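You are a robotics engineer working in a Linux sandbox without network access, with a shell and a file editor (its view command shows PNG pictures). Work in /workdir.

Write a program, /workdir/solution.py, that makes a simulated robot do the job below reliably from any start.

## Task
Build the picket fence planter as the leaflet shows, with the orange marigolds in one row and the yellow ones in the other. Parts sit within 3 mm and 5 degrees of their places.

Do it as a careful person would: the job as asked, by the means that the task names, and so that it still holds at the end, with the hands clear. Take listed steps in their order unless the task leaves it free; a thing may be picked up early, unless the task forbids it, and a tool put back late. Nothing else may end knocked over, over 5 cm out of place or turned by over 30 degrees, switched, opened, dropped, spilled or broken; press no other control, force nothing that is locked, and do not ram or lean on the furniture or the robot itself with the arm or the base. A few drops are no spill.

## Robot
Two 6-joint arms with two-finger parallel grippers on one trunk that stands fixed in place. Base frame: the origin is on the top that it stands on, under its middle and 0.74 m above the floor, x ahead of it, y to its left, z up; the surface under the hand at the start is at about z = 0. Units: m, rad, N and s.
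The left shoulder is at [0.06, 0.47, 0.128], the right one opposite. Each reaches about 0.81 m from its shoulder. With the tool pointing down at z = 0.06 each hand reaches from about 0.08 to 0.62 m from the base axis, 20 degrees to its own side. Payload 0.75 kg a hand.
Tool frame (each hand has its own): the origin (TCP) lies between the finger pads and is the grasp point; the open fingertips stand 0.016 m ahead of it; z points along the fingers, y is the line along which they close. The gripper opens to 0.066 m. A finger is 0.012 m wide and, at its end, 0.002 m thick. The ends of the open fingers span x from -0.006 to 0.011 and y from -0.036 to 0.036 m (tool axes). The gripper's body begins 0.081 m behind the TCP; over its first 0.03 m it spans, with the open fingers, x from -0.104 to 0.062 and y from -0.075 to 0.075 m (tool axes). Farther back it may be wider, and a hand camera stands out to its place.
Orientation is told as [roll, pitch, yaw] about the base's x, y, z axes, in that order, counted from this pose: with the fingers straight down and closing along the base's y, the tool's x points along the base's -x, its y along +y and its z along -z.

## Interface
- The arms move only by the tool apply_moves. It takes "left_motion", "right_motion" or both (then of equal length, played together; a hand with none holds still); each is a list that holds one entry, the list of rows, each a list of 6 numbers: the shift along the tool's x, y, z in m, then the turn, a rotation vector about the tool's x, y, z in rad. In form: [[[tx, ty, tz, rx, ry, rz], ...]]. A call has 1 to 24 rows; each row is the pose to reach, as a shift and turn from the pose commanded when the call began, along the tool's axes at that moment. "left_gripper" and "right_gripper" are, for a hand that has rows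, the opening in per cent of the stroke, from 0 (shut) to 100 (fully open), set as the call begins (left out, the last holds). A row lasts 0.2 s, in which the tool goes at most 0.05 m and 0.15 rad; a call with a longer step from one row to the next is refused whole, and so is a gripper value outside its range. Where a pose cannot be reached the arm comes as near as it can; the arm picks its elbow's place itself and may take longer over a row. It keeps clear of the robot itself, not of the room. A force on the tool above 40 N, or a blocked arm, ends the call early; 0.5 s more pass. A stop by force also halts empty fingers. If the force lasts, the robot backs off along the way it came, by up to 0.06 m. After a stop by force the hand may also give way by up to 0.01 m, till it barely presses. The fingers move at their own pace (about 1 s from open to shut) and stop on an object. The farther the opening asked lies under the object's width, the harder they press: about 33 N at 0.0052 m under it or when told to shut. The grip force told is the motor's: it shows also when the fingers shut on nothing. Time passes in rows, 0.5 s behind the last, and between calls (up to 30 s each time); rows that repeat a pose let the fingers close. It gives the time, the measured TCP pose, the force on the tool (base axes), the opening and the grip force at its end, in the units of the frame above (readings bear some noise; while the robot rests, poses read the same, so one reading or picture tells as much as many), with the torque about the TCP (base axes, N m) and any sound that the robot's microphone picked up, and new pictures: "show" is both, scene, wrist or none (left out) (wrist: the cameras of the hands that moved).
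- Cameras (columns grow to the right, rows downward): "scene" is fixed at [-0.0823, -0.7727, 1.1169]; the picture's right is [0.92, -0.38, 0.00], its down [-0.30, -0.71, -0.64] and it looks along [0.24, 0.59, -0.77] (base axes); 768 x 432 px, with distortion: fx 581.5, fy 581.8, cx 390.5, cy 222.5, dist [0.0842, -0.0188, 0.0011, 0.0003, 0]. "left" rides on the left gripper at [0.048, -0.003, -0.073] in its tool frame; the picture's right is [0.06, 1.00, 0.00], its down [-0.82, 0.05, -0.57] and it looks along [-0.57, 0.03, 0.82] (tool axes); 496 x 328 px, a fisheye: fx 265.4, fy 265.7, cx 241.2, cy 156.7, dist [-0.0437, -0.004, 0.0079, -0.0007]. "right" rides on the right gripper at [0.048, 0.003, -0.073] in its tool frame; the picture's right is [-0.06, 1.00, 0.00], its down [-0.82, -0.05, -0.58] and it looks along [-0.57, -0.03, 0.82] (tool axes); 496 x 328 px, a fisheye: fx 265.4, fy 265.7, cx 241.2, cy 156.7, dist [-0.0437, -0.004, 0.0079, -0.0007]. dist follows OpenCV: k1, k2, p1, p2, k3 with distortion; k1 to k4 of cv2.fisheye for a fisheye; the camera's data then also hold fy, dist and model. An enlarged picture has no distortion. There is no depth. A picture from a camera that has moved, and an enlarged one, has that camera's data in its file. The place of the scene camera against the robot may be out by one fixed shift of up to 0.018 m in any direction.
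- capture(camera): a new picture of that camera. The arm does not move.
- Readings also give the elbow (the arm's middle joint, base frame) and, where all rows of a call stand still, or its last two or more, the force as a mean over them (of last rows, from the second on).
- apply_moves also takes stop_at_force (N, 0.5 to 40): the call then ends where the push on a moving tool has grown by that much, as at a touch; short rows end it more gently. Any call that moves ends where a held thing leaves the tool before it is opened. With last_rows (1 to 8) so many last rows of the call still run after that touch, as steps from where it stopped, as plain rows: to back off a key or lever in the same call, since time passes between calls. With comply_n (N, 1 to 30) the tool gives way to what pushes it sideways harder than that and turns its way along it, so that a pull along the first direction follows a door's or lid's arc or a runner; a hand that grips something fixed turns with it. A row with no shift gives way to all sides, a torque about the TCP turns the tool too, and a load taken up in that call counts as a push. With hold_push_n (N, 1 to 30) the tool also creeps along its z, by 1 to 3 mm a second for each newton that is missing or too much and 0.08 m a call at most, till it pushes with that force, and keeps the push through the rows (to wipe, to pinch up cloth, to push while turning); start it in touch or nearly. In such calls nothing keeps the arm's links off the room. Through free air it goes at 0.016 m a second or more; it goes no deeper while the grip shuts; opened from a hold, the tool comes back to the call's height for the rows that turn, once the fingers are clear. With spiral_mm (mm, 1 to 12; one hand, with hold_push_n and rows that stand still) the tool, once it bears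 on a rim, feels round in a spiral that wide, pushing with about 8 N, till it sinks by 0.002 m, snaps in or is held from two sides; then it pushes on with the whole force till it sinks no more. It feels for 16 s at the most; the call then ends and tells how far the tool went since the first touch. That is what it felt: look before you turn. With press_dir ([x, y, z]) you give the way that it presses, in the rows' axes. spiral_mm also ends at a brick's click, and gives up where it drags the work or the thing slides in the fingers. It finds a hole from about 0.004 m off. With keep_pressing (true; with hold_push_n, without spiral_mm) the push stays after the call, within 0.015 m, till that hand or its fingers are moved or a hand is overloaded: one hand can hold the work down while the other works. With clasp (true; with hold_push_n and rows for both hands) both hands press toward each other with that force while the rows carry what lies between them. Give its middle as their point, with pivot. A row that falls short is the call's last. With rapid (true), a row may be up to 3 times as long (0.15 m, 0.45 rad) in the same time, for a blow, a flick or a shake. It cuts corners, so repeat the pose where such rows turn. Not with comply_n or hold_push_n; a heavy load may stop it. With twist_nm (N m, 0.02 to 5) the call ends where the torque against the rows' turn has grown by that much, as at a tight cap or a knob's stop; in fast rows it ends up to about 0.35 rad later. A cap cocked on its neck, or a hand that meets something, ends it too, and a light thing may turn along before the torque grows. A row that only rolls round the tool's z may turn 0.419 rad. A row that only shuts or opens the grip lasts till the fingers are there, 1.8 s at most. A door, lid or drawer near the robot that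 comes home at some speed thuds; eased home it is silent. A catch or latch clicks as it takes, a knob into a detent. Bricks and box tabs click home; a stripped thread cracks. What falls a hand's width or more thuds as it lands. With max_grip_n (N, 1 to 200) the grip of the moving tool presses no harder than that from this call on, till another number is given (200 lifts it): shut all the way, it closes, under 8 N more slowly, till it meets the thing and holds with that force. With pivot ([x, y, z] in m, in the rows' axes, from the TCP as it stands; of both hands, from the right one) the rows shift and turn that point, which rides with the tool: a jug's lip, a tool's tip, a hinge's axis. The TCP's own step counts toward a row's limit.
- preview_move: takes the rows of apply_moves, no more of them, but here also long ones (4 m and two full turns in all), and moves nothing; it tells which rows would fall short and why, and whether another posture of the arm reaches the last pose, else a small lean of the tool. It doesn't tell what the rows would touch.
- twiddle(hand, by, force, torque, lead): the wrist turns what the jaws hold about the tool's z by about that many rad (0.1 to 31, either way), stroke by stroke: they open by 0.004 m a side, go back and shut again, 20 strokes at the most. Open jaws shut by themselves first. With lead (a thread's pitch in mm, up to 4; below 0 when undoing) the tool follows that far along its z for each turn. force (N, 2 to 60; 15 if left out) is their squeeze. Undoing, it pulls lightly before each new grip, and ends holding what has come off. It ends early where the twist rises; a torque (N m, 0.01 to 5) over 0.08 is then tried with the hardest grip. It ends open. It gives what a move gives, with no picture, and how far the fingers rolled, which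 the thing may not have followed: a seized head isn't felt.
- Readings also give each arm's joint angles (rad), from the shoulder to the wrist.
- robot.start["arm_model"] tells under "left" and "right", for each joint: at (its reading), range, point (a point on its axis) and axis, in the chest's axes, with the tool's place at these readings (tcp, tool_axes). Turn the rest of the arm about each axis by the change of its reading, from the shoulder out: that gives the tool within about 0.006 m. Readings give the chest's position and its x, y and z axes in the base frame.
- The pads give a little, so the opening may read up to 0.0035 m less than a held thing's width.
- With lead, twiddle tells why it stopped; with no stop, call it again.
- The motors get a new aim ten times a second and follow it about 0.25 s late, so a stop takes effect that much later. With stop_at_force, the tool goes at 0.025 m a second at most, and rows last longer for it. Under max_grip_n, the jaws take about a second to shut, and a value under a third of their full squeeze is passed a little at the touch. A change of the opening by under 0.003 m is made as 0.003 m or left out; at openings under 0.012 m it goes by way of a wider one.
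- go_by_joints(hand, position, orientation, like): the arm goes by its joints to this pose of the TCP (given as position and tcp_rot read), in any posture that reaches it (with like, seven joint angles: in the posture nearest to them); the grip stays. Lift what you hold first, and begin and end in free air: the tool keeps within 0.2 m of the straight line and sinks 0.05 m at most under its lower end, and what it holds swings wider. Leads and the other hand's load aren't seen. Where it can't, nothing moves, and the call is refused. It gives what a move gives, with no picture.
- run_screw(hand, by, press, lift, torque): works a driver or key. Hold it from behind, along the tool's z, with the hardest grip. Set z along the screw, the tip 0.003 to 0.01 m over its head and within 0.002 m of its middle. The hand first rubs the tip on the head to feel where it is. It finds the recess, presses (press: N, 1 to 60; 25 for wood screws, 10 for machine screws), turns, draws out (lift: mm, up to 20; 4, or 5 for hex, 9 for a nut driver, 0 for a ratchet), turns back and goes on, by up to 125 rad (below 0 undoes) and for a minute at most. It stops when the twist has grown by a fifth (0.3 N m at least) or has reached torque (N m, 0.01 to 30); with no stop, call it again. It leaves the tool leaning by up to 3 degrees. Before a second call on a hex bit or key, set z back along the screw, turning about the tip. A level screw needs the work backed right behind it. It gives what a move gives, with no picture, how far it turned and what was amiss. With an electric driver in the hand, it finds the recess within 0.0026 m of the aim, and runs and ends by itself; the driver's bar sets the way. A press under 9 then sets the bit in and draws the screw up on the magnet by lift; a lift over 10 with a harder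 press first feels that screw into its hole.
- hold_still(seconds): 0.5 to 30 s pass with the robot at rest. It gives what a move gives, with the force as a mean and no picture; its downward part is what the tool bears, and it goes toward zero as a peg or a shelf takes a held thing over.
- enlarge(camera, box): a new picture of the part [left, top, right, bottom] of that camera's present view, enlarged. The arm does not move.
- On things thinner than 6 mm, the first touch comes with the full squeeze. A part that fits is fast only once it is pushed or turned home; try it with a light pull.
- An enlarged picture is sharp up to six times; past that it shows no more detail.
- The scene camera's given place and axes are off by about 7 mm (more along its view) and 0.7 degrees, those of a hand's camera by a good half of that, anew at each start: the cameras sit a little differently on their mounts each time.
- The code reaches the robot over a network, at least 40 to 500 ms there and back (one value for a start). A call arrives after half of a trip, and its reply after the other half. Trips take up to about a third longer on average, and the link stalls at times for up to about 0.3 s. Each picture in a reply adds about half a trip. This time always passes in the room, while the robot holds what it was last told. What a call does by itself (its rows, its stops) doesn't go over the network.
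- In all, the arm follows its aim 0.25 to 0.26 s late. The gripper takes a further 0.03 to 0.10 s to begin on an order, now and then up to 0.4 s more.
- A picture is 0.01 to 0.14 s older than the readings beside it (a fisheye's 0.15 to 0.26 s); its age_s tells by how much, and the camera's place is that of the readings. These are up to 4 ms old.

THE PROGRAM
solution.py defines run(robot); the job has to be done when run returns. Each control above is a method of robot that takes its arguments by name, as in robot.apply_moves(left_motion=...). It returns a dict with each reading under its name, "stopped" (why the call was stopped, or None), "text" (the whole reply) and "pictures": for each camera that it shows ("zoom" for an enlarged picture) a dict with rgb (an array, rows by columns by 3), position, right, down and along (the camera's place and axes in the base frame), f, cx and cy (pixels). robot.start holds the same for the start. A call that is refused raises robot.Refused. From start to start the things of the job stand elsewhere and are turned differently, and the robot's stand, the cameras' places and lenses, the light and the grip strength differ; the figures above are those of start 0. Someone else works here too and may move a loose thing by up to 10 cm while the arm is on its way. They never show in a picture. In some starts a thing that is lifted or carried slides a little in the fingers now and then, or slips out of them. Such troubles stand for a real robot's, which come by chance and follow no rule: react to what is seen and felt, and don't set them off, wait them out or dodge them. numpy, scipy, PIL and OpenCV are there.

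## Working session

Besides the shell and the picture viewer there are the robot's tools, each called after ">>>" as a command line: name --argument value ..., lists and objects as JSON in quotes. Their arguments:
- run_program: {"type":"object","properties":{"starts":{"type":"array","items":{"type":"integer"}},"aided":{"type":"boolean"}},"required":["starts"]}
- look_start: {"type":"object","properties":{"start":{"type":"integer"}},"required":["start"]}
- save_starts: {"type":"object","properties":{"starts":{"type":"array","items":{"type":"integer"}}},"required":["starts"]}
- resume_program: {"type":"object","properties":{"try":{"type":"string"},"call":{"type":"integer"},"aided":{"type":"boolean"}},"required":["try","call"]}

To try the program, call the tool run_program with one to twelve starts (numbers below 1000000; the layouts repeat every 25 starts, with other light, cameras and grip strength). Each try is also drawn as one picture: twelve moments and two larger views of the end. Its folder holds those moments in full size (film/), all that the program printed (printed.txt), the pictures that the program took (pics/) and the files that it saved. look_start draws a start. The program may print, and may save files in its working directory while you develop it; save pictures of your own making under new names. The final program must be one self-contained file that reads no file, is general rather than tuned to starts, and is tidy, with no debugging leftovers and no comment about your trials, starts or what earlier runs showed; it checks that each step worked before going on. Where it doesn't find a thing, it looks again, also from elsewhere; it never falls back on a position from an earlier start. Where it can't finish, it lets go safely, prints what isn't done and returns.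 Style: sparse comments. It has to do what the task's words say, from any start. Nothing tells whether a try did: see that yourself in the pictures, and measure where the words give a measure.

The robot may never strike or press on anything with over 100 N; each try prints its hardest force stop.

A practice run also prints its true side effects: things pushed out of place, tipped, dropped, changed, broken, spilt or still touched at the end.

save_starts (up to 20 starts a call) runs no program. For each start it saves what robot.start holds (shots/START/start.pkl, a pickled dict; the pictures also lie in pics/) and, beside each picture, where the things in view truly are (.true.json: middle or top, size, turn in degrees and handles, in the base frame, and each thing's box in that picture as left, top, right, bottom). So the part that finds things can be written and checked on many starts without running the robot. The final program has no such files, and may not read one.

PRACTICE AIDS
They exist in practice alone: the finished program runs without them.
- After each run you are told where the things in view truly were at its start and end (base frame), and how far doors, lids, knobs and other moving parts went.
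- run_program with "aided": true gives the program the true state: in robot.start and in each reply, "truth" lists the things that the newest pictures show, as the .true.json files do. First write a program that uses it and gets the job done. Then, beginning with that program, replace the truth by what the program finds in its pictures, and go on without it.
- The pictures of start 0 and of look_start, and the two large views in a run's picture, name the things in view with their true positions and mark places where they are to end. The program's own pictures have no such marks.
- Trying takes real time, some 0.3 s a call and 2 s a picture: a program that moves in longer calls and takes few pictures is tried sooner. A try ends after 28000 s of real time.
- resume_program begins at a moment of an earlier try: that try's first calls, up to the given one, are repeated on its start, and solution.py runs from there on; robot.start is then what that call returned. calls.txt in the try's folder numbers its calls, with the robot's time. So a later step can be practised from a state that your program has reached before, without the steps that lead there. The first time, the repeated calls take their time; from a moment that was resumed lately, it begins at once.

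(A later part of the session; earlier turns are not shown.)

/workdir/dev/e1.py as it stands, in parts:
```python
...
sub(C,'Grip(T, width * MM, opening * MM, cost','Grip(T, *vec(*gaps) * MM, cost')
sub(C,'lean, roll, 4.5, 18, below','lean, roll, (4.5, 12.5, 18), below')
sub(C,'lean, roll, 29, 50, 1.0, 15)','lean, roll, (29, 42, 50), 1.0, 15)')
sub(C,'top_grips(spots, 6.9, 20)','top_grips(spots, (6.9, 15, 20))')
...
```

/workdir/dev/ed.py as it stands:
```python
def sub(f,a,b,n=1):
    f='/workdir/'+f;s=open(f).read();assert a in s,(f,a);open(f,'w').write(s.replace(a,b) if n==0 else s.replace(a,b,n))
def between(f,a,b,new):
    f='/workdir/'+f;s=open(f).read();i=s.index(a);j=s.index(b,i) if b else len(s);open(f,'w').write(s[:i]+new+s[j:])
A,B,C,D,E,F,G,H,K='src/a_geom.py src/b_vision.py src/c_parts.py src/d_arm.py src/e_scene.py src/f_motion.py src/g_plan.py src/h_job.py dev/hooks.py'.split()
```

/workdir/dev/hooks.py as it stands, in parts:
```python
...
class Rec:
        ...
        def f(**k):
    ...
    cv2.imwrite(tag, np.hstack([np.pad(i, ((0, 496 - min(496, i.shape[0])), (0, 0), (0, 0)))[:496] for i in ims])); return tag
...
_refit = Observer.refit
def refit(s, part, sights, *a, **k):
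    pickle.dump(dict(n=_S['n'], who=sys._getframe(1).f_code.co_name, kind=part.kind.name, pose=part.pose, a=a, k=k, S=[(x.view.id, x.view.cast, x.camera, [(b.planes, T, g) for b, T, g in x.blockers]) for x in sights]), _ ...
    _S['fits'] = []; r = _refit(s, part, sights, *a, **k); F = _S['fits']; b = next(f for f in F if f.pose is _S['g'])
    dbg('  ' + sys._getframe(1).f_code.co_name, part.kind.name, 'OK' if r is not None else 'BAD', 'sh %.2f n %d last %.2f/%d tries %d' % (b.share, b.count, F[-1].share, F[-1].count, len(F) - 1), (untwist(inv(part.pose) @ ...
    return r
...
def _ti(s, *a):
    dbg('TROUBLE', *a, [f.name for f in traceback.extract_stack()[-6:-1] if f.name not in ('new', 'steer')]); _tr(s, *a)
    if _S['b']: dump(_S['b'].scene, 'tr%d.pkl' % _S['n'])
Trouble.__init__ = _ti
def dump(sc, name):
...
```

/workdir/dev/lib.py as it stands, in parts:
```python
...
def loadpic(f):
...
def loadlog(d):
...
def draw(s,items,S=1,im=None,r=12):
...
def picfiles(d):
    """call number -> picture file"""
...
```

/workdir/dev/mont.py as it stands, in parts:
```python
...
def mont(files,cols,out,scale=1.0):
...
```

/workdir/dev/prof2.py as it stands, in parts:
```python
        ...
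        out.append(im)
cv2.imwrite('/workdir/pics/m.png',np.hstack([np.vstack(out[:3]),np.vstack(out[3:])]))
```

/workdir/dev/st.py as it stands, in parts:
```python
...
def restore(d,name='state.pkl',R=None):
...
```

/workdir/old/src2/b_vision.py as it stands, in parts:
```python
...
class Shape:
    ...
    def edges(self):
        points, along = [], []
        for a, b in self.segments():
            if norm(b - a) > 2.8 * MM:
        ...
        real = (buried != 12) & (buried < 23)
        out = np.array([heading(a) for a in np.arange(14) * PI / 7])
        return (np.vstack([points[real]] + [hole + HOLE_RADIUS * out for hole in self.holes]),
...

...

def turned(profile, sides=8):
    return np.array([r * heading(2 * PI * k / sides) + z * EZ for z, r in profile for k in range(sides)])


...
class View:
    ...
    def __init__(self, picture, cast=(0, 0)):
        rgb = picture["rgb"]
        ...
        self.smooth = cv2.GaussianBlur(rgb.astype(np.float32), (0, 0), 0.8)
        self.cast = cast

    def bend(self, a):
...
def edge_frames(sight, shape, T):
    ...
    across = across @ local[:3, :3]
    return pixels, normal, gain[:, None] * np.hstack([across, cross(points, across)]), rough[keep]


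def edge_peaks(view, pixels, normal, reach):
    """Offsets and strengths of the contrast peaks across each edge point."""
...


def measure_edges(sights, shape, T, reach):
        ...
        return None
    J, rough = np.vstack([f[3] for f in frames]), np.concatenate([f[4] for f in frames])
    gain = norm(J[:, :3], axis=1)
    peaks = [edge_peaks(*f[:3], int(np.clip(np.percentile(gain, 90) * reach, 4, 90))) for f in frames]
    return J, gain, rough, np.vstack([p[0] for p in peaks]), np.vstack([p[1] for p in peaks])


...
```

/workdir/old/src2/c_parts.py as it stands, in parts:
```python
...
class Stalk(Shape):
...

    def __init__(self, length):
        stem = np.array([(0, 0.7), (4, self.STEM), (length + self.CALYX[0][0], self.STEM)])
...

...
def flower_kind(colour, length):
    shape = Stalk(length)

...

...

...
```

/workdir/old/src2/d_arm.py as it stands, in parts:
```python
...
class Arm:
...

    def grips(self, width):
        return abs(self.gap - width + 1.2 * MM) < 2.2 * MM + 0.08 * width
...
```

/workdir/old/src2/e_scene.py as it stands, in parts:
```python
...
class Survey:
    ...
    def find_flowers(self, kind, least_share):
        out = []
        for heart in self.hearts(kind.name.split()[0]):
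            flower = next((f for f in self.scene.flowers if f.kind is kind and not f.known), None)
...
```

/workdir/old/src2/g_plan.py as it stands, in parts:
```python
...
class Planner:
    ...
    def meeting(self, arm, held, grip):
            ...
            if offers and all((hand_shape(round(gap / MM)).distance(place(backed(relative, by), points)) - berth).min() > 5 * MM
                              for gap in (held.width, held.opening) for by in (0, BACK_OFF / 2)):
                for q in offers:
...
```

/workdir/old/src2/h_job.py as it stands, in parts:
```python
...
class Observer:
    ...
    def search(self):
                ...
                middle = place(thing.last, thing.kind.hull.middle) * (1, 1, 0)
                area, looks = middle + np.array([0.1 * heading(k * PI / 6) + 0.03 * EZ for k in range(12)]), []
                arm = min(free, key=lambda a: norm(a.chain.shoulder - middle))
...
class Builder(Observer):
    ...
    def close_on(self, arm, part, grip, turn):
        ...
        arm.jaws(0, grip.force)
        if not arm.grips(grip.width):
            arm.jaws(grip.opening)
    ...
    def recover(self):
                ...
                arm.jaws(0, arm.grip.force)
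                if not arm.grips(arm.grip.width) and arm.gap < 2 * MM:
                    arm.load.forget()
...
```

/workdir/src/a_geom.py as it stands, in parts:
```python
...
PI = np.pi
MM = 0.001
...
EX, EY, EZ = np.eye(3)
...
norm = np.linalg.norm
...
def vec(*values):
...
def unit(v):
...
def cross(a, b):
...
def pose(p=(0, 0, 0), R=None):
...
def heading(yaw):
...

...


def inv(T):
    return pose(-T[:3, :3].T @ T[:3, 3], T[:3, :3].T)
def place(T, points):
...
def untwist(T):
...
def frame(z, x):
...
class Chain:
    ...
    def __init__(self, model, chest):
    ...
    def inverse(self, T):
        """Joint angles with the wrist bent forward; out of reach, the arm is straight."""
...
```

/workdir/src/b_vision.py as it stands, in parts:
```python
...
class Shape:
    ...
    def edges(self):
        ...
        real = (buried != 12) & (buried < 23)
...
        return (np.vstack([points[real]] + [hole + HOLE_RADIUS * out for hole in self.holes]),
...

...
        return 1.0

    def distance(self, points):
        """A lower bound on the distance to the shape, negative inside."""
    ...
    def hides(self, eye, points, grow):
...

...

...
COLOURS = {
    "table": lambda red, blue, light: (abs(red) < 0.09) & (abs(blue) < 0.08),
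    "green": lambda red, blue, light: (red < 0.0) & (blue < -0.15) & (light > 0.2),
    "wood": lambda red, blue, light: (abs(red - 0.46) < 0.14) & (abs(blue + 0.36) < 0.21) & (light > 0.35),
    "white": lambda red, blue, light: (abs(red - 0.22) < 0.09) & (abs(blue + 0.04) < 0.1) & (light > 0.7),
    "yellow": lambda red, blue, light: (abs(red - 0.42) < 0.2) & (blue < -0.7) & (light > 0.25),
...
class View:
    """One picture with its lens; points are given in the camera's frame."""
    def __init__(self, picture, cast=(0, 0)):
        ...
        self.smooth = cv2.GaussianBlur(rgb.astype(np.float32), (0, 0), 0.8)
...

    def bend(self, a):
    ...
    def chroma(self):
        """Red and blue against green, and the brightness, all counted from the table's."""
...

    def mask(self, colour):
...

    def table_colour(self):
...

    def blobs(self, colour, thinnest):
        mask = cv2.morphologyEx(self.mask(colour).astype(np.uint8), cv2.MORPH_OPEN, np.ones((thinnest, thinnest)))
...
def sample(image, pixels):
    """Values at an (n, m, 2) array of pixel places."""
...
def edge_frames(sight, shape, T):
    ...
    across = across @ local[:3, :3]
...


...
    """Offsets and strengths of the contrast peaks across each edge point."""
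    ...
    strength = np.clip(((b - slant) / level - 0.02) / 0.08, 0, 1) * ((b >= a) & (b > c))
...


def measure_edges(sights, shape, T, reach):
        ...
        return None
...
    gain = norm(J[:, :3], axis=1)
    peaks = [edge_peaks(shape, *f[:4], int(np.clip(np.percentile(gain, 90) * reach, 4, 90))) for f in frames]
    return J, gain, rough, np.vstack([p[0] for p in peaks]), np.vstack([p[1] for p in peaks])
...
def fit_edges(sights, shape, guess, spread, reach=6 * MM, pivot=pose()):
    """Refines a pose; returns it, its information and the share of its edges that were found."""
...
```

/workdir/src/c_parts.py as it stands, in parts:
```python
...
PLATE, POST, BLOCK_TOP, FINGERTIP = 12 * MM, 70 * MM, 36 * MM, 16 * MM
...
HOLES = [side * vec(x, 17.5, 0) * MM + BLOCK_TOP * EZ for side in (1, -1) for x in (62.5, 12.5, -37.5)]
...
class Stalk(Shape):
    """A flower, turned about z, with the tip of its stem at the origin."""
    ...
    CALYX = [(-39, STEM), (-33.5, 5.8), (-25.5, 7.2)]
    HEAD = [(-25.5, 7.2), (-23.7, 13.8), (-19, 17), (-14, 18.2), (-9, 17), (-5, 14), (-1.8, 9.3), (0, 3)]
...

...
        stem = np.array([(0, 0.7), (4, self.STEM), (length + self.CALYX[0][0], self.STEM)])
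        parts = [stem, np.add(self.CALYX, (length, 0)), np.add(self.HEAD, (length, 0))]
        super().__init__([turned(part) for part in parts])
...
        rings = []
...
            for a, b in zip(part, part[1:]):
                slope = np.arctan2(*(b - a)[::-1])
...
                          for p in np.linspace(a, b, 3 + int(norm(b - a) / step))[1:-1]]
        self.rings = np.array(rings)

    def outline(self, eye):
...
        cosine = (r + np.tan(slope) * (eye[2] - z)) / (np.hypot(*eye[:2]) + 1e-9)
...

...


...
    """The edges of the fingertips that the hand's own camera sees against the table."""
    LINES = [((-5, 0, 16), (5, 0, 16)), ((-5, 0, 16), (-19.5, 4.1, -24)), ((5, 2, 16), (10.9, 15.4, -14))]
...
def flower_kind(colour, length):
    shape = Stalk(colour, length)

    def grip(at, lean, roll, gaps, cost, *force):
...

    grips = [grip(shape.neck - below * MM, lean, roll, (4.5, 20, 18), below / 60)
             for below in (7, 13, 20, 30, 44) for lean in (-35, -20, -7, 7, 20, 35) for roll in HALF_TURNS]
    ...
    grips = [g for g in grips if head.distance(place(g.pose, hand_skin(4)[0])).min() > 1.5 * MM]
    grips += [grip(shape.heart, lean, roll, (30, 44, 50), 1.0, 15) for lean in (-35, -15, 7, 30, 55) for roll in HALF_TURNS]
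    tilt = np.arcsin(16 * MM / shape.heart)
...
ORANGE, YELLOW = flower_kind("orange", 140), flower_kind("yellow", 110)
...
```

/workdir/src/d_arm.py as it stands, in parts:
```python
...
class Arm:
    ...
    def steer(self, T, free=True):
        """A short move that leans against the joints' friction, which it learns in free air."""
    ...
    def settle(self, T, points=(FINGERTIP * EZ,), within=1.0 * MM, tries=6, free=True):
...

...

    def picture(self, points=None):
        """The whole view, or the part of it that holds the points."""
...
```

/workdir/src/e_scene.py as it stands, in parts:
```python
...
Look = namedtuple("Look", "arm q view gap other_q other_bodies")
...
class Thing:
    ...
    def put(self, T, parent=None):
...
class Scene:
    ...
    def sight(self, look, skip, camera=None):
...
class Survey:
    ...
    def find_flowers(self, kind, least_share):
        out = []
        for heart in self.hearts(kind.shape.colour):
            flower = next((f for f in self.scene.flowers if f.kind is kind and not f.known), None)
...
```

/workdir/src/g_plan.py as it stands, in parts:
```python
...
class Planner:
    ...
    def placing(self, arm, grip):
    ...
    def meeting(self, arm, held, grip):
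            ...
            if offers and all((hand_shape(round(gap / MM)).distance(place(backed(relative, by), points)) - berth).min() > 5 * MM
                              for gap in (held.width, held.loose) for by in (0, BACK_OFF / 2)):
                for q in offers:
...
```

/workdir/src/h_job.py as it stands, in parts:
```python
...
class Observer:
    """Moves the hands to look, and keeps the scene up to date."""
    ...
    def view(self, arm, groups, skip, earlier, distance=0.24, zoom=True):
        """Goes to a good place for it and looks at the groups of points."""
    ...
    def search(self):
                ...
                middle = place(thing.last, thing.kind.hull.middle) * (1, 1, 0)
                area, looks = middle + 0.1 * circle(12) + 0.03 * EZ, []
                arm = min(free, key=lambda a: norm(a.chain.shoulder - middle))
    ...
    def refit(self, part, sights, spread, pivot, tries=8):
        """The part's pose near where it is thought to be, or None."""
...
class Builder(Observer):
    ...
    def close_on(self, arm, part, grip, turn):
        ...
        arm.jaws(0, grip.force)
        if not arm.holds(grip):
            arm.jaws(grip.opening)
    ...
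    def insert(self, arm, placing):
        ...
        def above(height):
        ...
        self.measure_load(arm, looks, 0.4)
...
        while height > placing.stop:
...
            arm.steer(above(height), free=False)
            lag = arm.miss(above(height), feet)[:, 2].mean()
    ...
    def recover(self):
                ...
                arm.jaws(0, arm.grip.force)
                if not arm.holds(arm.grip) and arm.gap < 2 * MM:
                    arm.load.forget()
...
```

```bash
cd /workdir/dev && python - <<'E'
from ed import *
between(B,'''    def mask(self, colour):''','''    def blobs(''','''    def mask(self, colour):
        if colour not in self.masks:
            self.masks[colour] = COLOURS[colour](*self.chroma).astype(np.float32)
        return self.masks[colour]

    def table_colour(self):
        """The table is less red than the grey fingers, which fill the foot of the picture."""
        hue, level = np.dstack(self.chroma[:2]), self.smooth[..., 1]
        foot = np.arange(len(level))[:, None] > 0.6 * len(level)
        grey = np.median(hue[foot & (level > 8) & (level < np.percentile(level[foot[:, 0]], 40))], axis=0)
        return np.median(hue[~foot & (np.abs(hue - grey - (-0.22, 0.04)).max(axis=2) < 0.12)], axis=0)

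''')
sub(B,"        self.cast = cast\n","        self.cast, self.masks = cast, {}\n")
sub(B,'''    def distance(self, points):''','''    def likeness(self, view, line, inward, rough):
        return 1.0

    def distance(self, points):''')
sub(B,'def edge_peaks(view, pixels, normal, reach):','def edge_peaks(shape, view, pixels, normal, rough, reach):')
sub(B,'    return offset, strength\n','    return offset, strength * shape.likeness(view, line[:, 2:-2], normal[:, None], rough[:, None])\n')
sub(B,'return pixels, normal, gain[:, None] * np.hstack([across, cross(points, across)]), rough[keep]','return pixels, normal, rough[keep], gain[:, None] * np.hstack([across, cross(points, across)])')
sub(B,'J, rough = np.vstack([f[3] for f in frames]), np.concatenate([f[4] for f in frames])','rough, J = np.concatenate([f[3] for f in frames]), np.vstack([f[4] for f in frames])')
sub(B,'edge_peaks(*f[:3], int','edge_peaks(shape, *f[:4], int')
sub(B,'out = np.array([heading(a) for a in np.arange(14) * PI / 7])','out = circle(14)')
sub(B,'return np.array([r * heading(2 * PI * k / sides) + z * EZ for z, r in profile for k in range(sides)])','return np.vstack([r * circle(8) + z * EZ for z, r in profile])')
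sub(B,'def turned(profile, sides=8):','def turned(profile):')
sub(A,'''def inv(T):''','''def circle(count):
    return np.array([heading(2 * PI * k / count) for k in range(count)])


def inv(T):''')
sub(H,'middle + np.array([0.1 * heading(k * PI / 6) + 0.03 * EZ for k in range(12)]), []','middle + 0.1 * circle(12) + 0.03 * EZ, []')
between(C,'''    def __init__(self, length):''','''    """The edges of the fingertips''','''    def __init__(self, colour, length):
        stem = np.array([(0, 0.7), (4, self.STEM), (length + self.CALYX[0][0], self.STEM)])
        parts = [stem, np.add(self.CALYX, (length, 0)), np.add(self.HEAD, (length, 0))]
        super().__init__([turned(part) for part in parts])
        self.colour, self.neck, self.heart = colour, stem[-1, 0] * MM, (length - 13.5) * MM
        rings = []
        for part, step, rough in zip(parts, (2.5, 1.5), (0, 0.2)):
            for a, b in zip(part, part[1:]):
                slope = np.arctan2(*(b - a)[::-1])
                rings += [(*p * MM, slope, rough * MM, side) for side in (1, -1)
                          for p in np.linspace(a, b, 3 + int(norm(b - a) / step))[1:-1]]
        self.rings = np.array(rings)

    def outline(self, eye):
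        z, r, slope, rough, side = self.rings.T[..., None]
        cosine = (r + np.tan(slope) * (eye[2] - z)) / (np.hypot(*eye[:2]) + 1e-9)
        a = np.arctan2(eye[1], eye[0]) + side * np.arccos(np.clip(cosine, -1, 1))
        out = np.hstack([np.cos(a), np.sin(a), 0 * a])
        far = (eye - self.heart * EZ) / self.BALL
        rim = circle(48) @ frame(far, vec(0.31, 0.57, 0.76)).T
        points = np.vstack([out * r + z * EZ, self.heart * EZ + unit(rim + far / (far @ far)) * self.BALL])
        along = np.vstack([side * (out * np.sin(slope) + np.cos(slope) * EZ), unit(cross(far, rim) * self.BALL)])
        seen = np.append(np.abs(cosine) < 1, [True] * len(rim)) & ~self.hides(eye, points, -0.3 * MM)
        return points[seen], along[seen], np.append(rough, [0.7 * MM] * len(rim))[seen]

    def likeness(self, view, line, inward, rough):
        """How well the colours on both sides of an edge suit the flower."""
        petals = view.mask(self.colour)
        head = sample(petals, line + 2 * inward) * (1 - 0.85 * sample(petals, line - 4 * inward))
        return np.where(rough > 0.5 * MM, head, 0.4 + 0.6 * sample(view.mask("green"), line + 2 * inward))


class Fingertips(Shape):
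''')
sub(C,'''(-1.8, 9.3), (0, 3)]
''','''(-1.8, 9.3), (0, 3)]
    BALL = vec(18.2, 18.2, 13.5) * MM
''')
sub(C,'Stalk(length)','Stalk(colour, length)')
sub(E,'kind.name.split()[0]','kind.shape.colour')
sub(C,'(4.5, 12.5, 18)','(4.5, 20, 18)')
sub(C,'(29, 42, 50)','(30, 44, 50)')
between(D,'    def grips(self, width):','    def picture(','''    def holds(self, grip):
        return 0.7 * grip.width - 2.2 * MM < self.gap < 1.2 * grip.width + 2 * MM

''')
sub(H,'arm.grips(grip.width)','arm.holds(grip)')
sub(H,'not arm.grips(arm.grip.width) and','not arm.holds(arm.grip) and')
sub(G,'for gap in (held.width, held.opening) for by','for gap in (held.width, held.loose) for by')
between(H,'''        feet, height = place(part.local''','''            arm.steer(above(height), free=False)''','''        feet, height = place(part.local, part.kind.hull.feet), seat.entry + MM
        arm.settle(above(height + 2 * MM), feet, 0.7 * MM, 12)
        arm.settle(above(height), feet, 0.7 * MM, 3)
        while height > placing.stop:
            height = max(placing.stop, height - np.clip(seat.entry + 2 * MM - height, 3 * MM, 8 * MM))
''')
sub(K,'''    _S['fits'] = []; r =''','''    pickle.dump(dict(n=_S['n'], who=sys._getframe(1).f_code.co_name, kind=part.kind.name, pose=part.pose, a=a, k=k, S=[(x.view.id, x.view.cast, x.camera, [(b.planes, T, g) for b, T, g in x.blockers]) for x in sights]), _RF); _RF.flush()
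    _S['fits'] = []; r =''')
sub(K,'''_refit = Observer.refit''','''_RF = open('refits.pkl', 'wb'); _vi = View.__init__
def _v(s, *a): _vi(s, *a); s.id = _S['n']
View.__init__ = _v
_refit = Observer.refit''')
E
cat > t1.py <<'E'
from st import *
np.set_printoptions(precision=1,suppress=True)
ims=[]
for s,tr,ids,hole in ((28,765,(761,763,765),2),(28,826,(822,824,826),1)):
    d='/workdir/runs/016_start%d'%s;sc=restore(d,'tr%d.pkl'%tr);PF=picfiles(d)
    o=Observer.__new__(Observer);o.scene=sc;a=sc.arms[0]
    T0=sc.block.pose@pose(HOLES[hole]-BLOCK_TOP*EZ)
    part=min(sc.flowers[3:],key=lambda f:norm(f.pose[:3,3]-T0[:3,3]) if f.known else 0);part.put(T0)
    S=[]
    for i in [k for k in PF if k<=tr][-3:]:
        v=View(loadpic(PF[i]),a.cast);look=Look(a,a.chain.inverse(v.told@inv(a.told_mount)),v,.066,None,[]);S.append(sc.sight(look,[part]))
    for n in (2,3):
        t=time.time();T=o.refit(part,S[:n],vec(0.7*MM,0.7*MM,6*MM,0.03,0.03,0.01),pose(20*MM*EZ));f=fit_edges(S[:n],YELLOW.shape,T,(MM,.01),0)
        print(untwist(inv(T0)@T)*1e3,f.share,f.count,time.time()-t)
    ims+=[draw(x,[(YELLOW.shape,T)]) for x in S]
mont([cv2.resize(i,(400,400),interpolation=cv2.INTER_AREA) for i in ims],3,'/workdir/pics/m.png')
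print(View(loadpic('/workdir/runs/016_start31/pics/000_right.png')).table_colour()*100)
E
python t1.py
```

```text
Traceback (most recent call last):
  File "/workdir/dev/t1.py", line 13, in <module>
    t=time.time();T=o.refit(part,S[:n],vec(0.7*MM,0.7*MM,6*MM,0.03,0.03,0.01),pose(20*MM*EZ));f=fit_edges(S[:n],YELLOW.shape,T,(MM,.01),0)
                                                                                                ~~~~~~~~~^^^^^^^^^^^^^^^^^^^^^^^^^^^^^^^^^
  File "/workdir/src/b_vision.py", line 253, in fit_edges
    measured = measure_edges(sights, shape, T, 3 * MM)
  File "/workdir/src/b_vision.py", line 217, in measure_edges
    frames = [(s.view, *edge_frames(s, shape, T)) for s in sights]
                        ~~~~~~~~~~~^^^^^^^^^^^^^
  File "/workdir/src/b_vision.py", line 188, in edge_frames
    view, local = sight.view, inv(sight.camera) @ T
                              ~~~~~~~~~~~~~~~~~~^~~
ValueError: matmul: Input operand 1 does not have enough dimensions (has 0, gufunc core with signature (n?,k),(k,m?)->(n?,m?) requires 1)
```

View /workdir/pics/m.png

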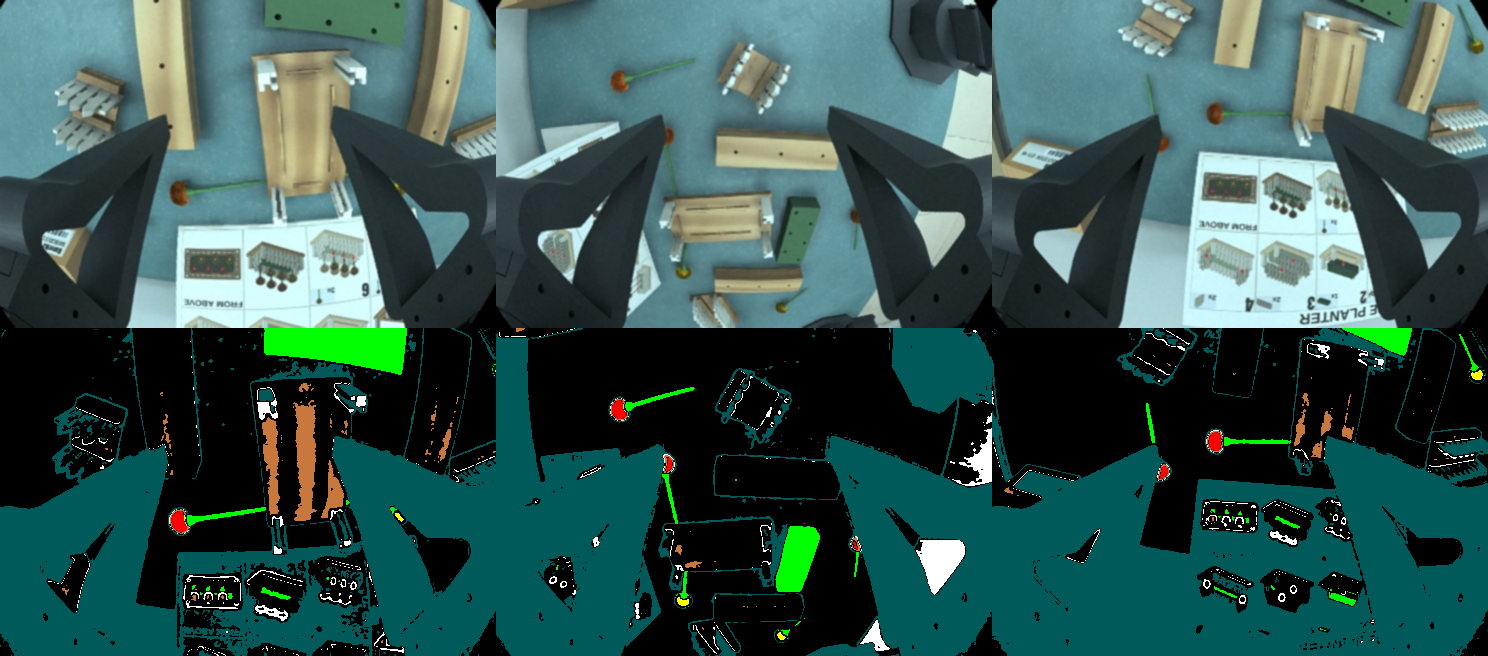

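```bash
cd /workdir/dev && sed -i 's|pose(20\*MM\*EZ));f=|pose(20*MM*EZ));print(T is None,end=" ");T=T0 if T is None else T;f=|' t1.py && python t1.py
```

```text
True [0. 0. 0. 0. 0. 0.] 0.08749611258854953 129 0.22780227661132812
True [0. 0. 0. 0. 0. 0.] 0.0648402378844844 193 0.27739810943603516
False [  -0.1   -1.8   -7.9 -179.6  -27.4   -0.6] 0.4522692498502526 79 0.18714046478271484
True [0. 0. 0. 0. 0. 0.] 0.04604576855941076 173 0.26351475715637207
[-39.1   5. ]
```

View /workdir/pics/m.png

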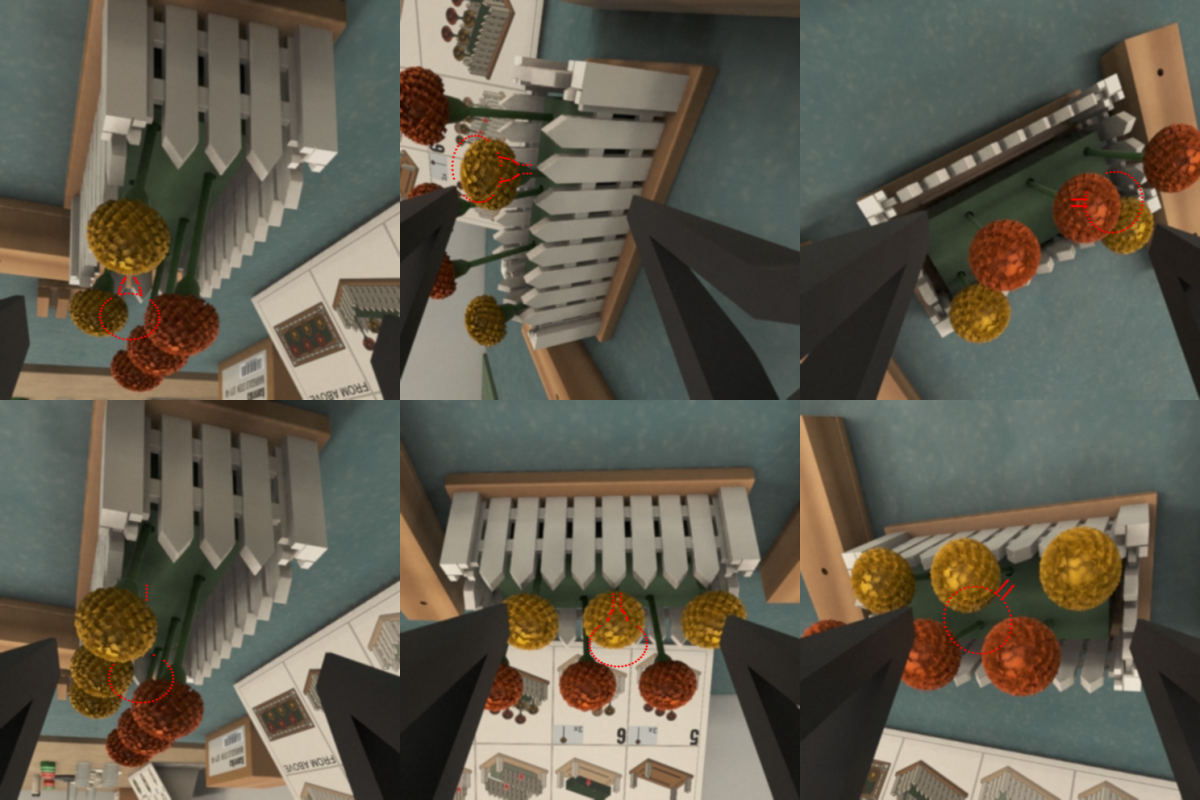

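```bash
cd /workdir/dev && cat > t1.py <<'E'
from st import *
np.set_printoptions(precision=1,suppress=True)
ims=[]
for s in (33,36,32):
    d='/workdir/runs/016_start%d'%s;sc=restore(d,'end.pkl');PF=picfiles(d)
    o=Observer.__new__(Observer);o.scene=sc
    nm=[l[1]['camera'] for l in loadlog(d) if l[0]=='enlarge'][-1];a=sc.arms[nm=='right']
    V=[View(loadpic(PF[i]),a.cast) for i in list(PF)[-2:]];L=[Look(a,a.chain.inverse(v.told@inv(a.told_mount)),v,.066,None,[]) for v in V]
    I=[None,None]
    for part in sc.parts:
        S=[sc.sight(l,[part]) for l in L];T0=part.pose
        T=o.refit(part,S,vec(0.7*MM,0.7*MM,6*MM,0.03,0.03,0.01),pose(20*MM*EZ));bad=T is None;T=T0 if bad else T;f=fit_edges(S,part.kind.shape,T,(MM,.01),0)
        print(s,part.kind.name[:6],bad,untwist(inv(T0)@T)*1e3,'%.2f'%f.share,f.count)
        if part in sc.flowers: I=[draw(x,[(part.kind.shape,T)],im=i) for x,i in zip(S,I)]
    ims+=I
mont([cv2.resize(i,(400,400),interpolation=cv2.INTER_AREA) for i in ims],3,'/workdir/pics/m.png')
E
python t1.py
```

```text
33 stem b False [  1.5  -2.1   1.3 -42.    0.3  -3.5] 0.55 79
33 long p False [ 0.1 -0.3 -0.5 -7.4 -3.   2.6] 0.62 242
33 long p False [-1.1  0.2  0.2  2.2  0.1  1.6] 0.76 815
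33 short  False [-0.3  0.3  0.5 -1.8  3.   0.4] 0.74 108
33 short  False [ 0.3 -0.4  0.3 -9.3 -4.1  2.2] 0.90 147
33 orange False [  0.8  -0.1   0.1 -70.9  12.3   0.3] 0.77 140
33 orange False [-0.1  0.4 -0.2 59.7 -0.3 -0. ] 0.82 198
33 orange False [ 0.5 -1.  -0.1 -4.   3.6  0. ] 0.74 150
33 yellow False [ -0.3  -0.7   0.  -10.8   4.   -5.9] 0.73 145
33 yellow False [ 0.1 -0.1 -0.  11.3 12.9  0. ] 0.72 142
33 yellow False [ 1.  -0.5 -0.5 -5.2  7.  -0. ] 0.70 150
36 stem b False [ 0.  -1.1  0.1  1.6 -0.5 -0.7] 0.63 122
36 long p False [ 0.   0.5 -0.1  4.8  2.1 -1.4] 0.73 521
36 long p False [-0.3 -0.2  0.3 -5.7  2.2  1.1] 0.73 430
36 short  False [ 0.2  0.2  0.3  2.6 -6.3 -4.7] 0.89 147
36 short  False [ 0.5 -0.4  0.4 -2.2 -7.3 -3.4] 0.59 120
36 orange False [ -2.   -3.   -0.4 -52.6  91.4  -6.9] 0.76 195
36 orange False [ 0.2  0.1 -0.6 29.8 11.4 -0.7] 0.69 171
36 orange False [  0.4  -1.1  -0.6 -71.7  20.4  10.4] 0.71 189
36 yellow False [  1.2   0.8   0.4  23.3 -31.    3.8] 0.72 112
36 yellow False [-0.9  0.9 -2.  18.2  8.1  0. ] 0.54 89
36 yellow False [  0.7   0.5  -0.9  -1.  -18.3  -1.7] 0.69 116
32 stem b False [-0.4  0.2 -0.5 -9.  -0.6 12.1] 0.81 136
32 long p False [ 0.7  0.  -0.1 -5.7 -3.2 -4.2] 0.81 353
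32 long p False [ 0.6 -0.1 -0.1  0.9  1.3  4. ] 0.75 555
32 short  False [ 0.2  0.5 -0.6 26.5 -9.   4.1] 0.78 225
32 short  False [  0.7  -0.1  -0.  -12.1 -11.2  -0.6] 0.78 109
32 orange False [-0.6 -0.3 -0.3 -3.7  8.4  2.4] 0.77 177
32 orange False [-0.7 -1.2  0.2 -9.7 -1.5 -0. ] 0.70 161
32 orange False [ 0.5  0.3  0.3 -0.1 -7.   0. ] 0.70 198
32 yellow False [ -0.1   0.6  -0.4  47.4 -33.4   0.1] 0.64 59
32 yellow False [-0.1  0.4 -0.5 -1.3  4.2  0. ] 0.67 162
32 yellow False [ -0.1   0.    0.  -22.7 -61.   -0.1] 0.71 91
```

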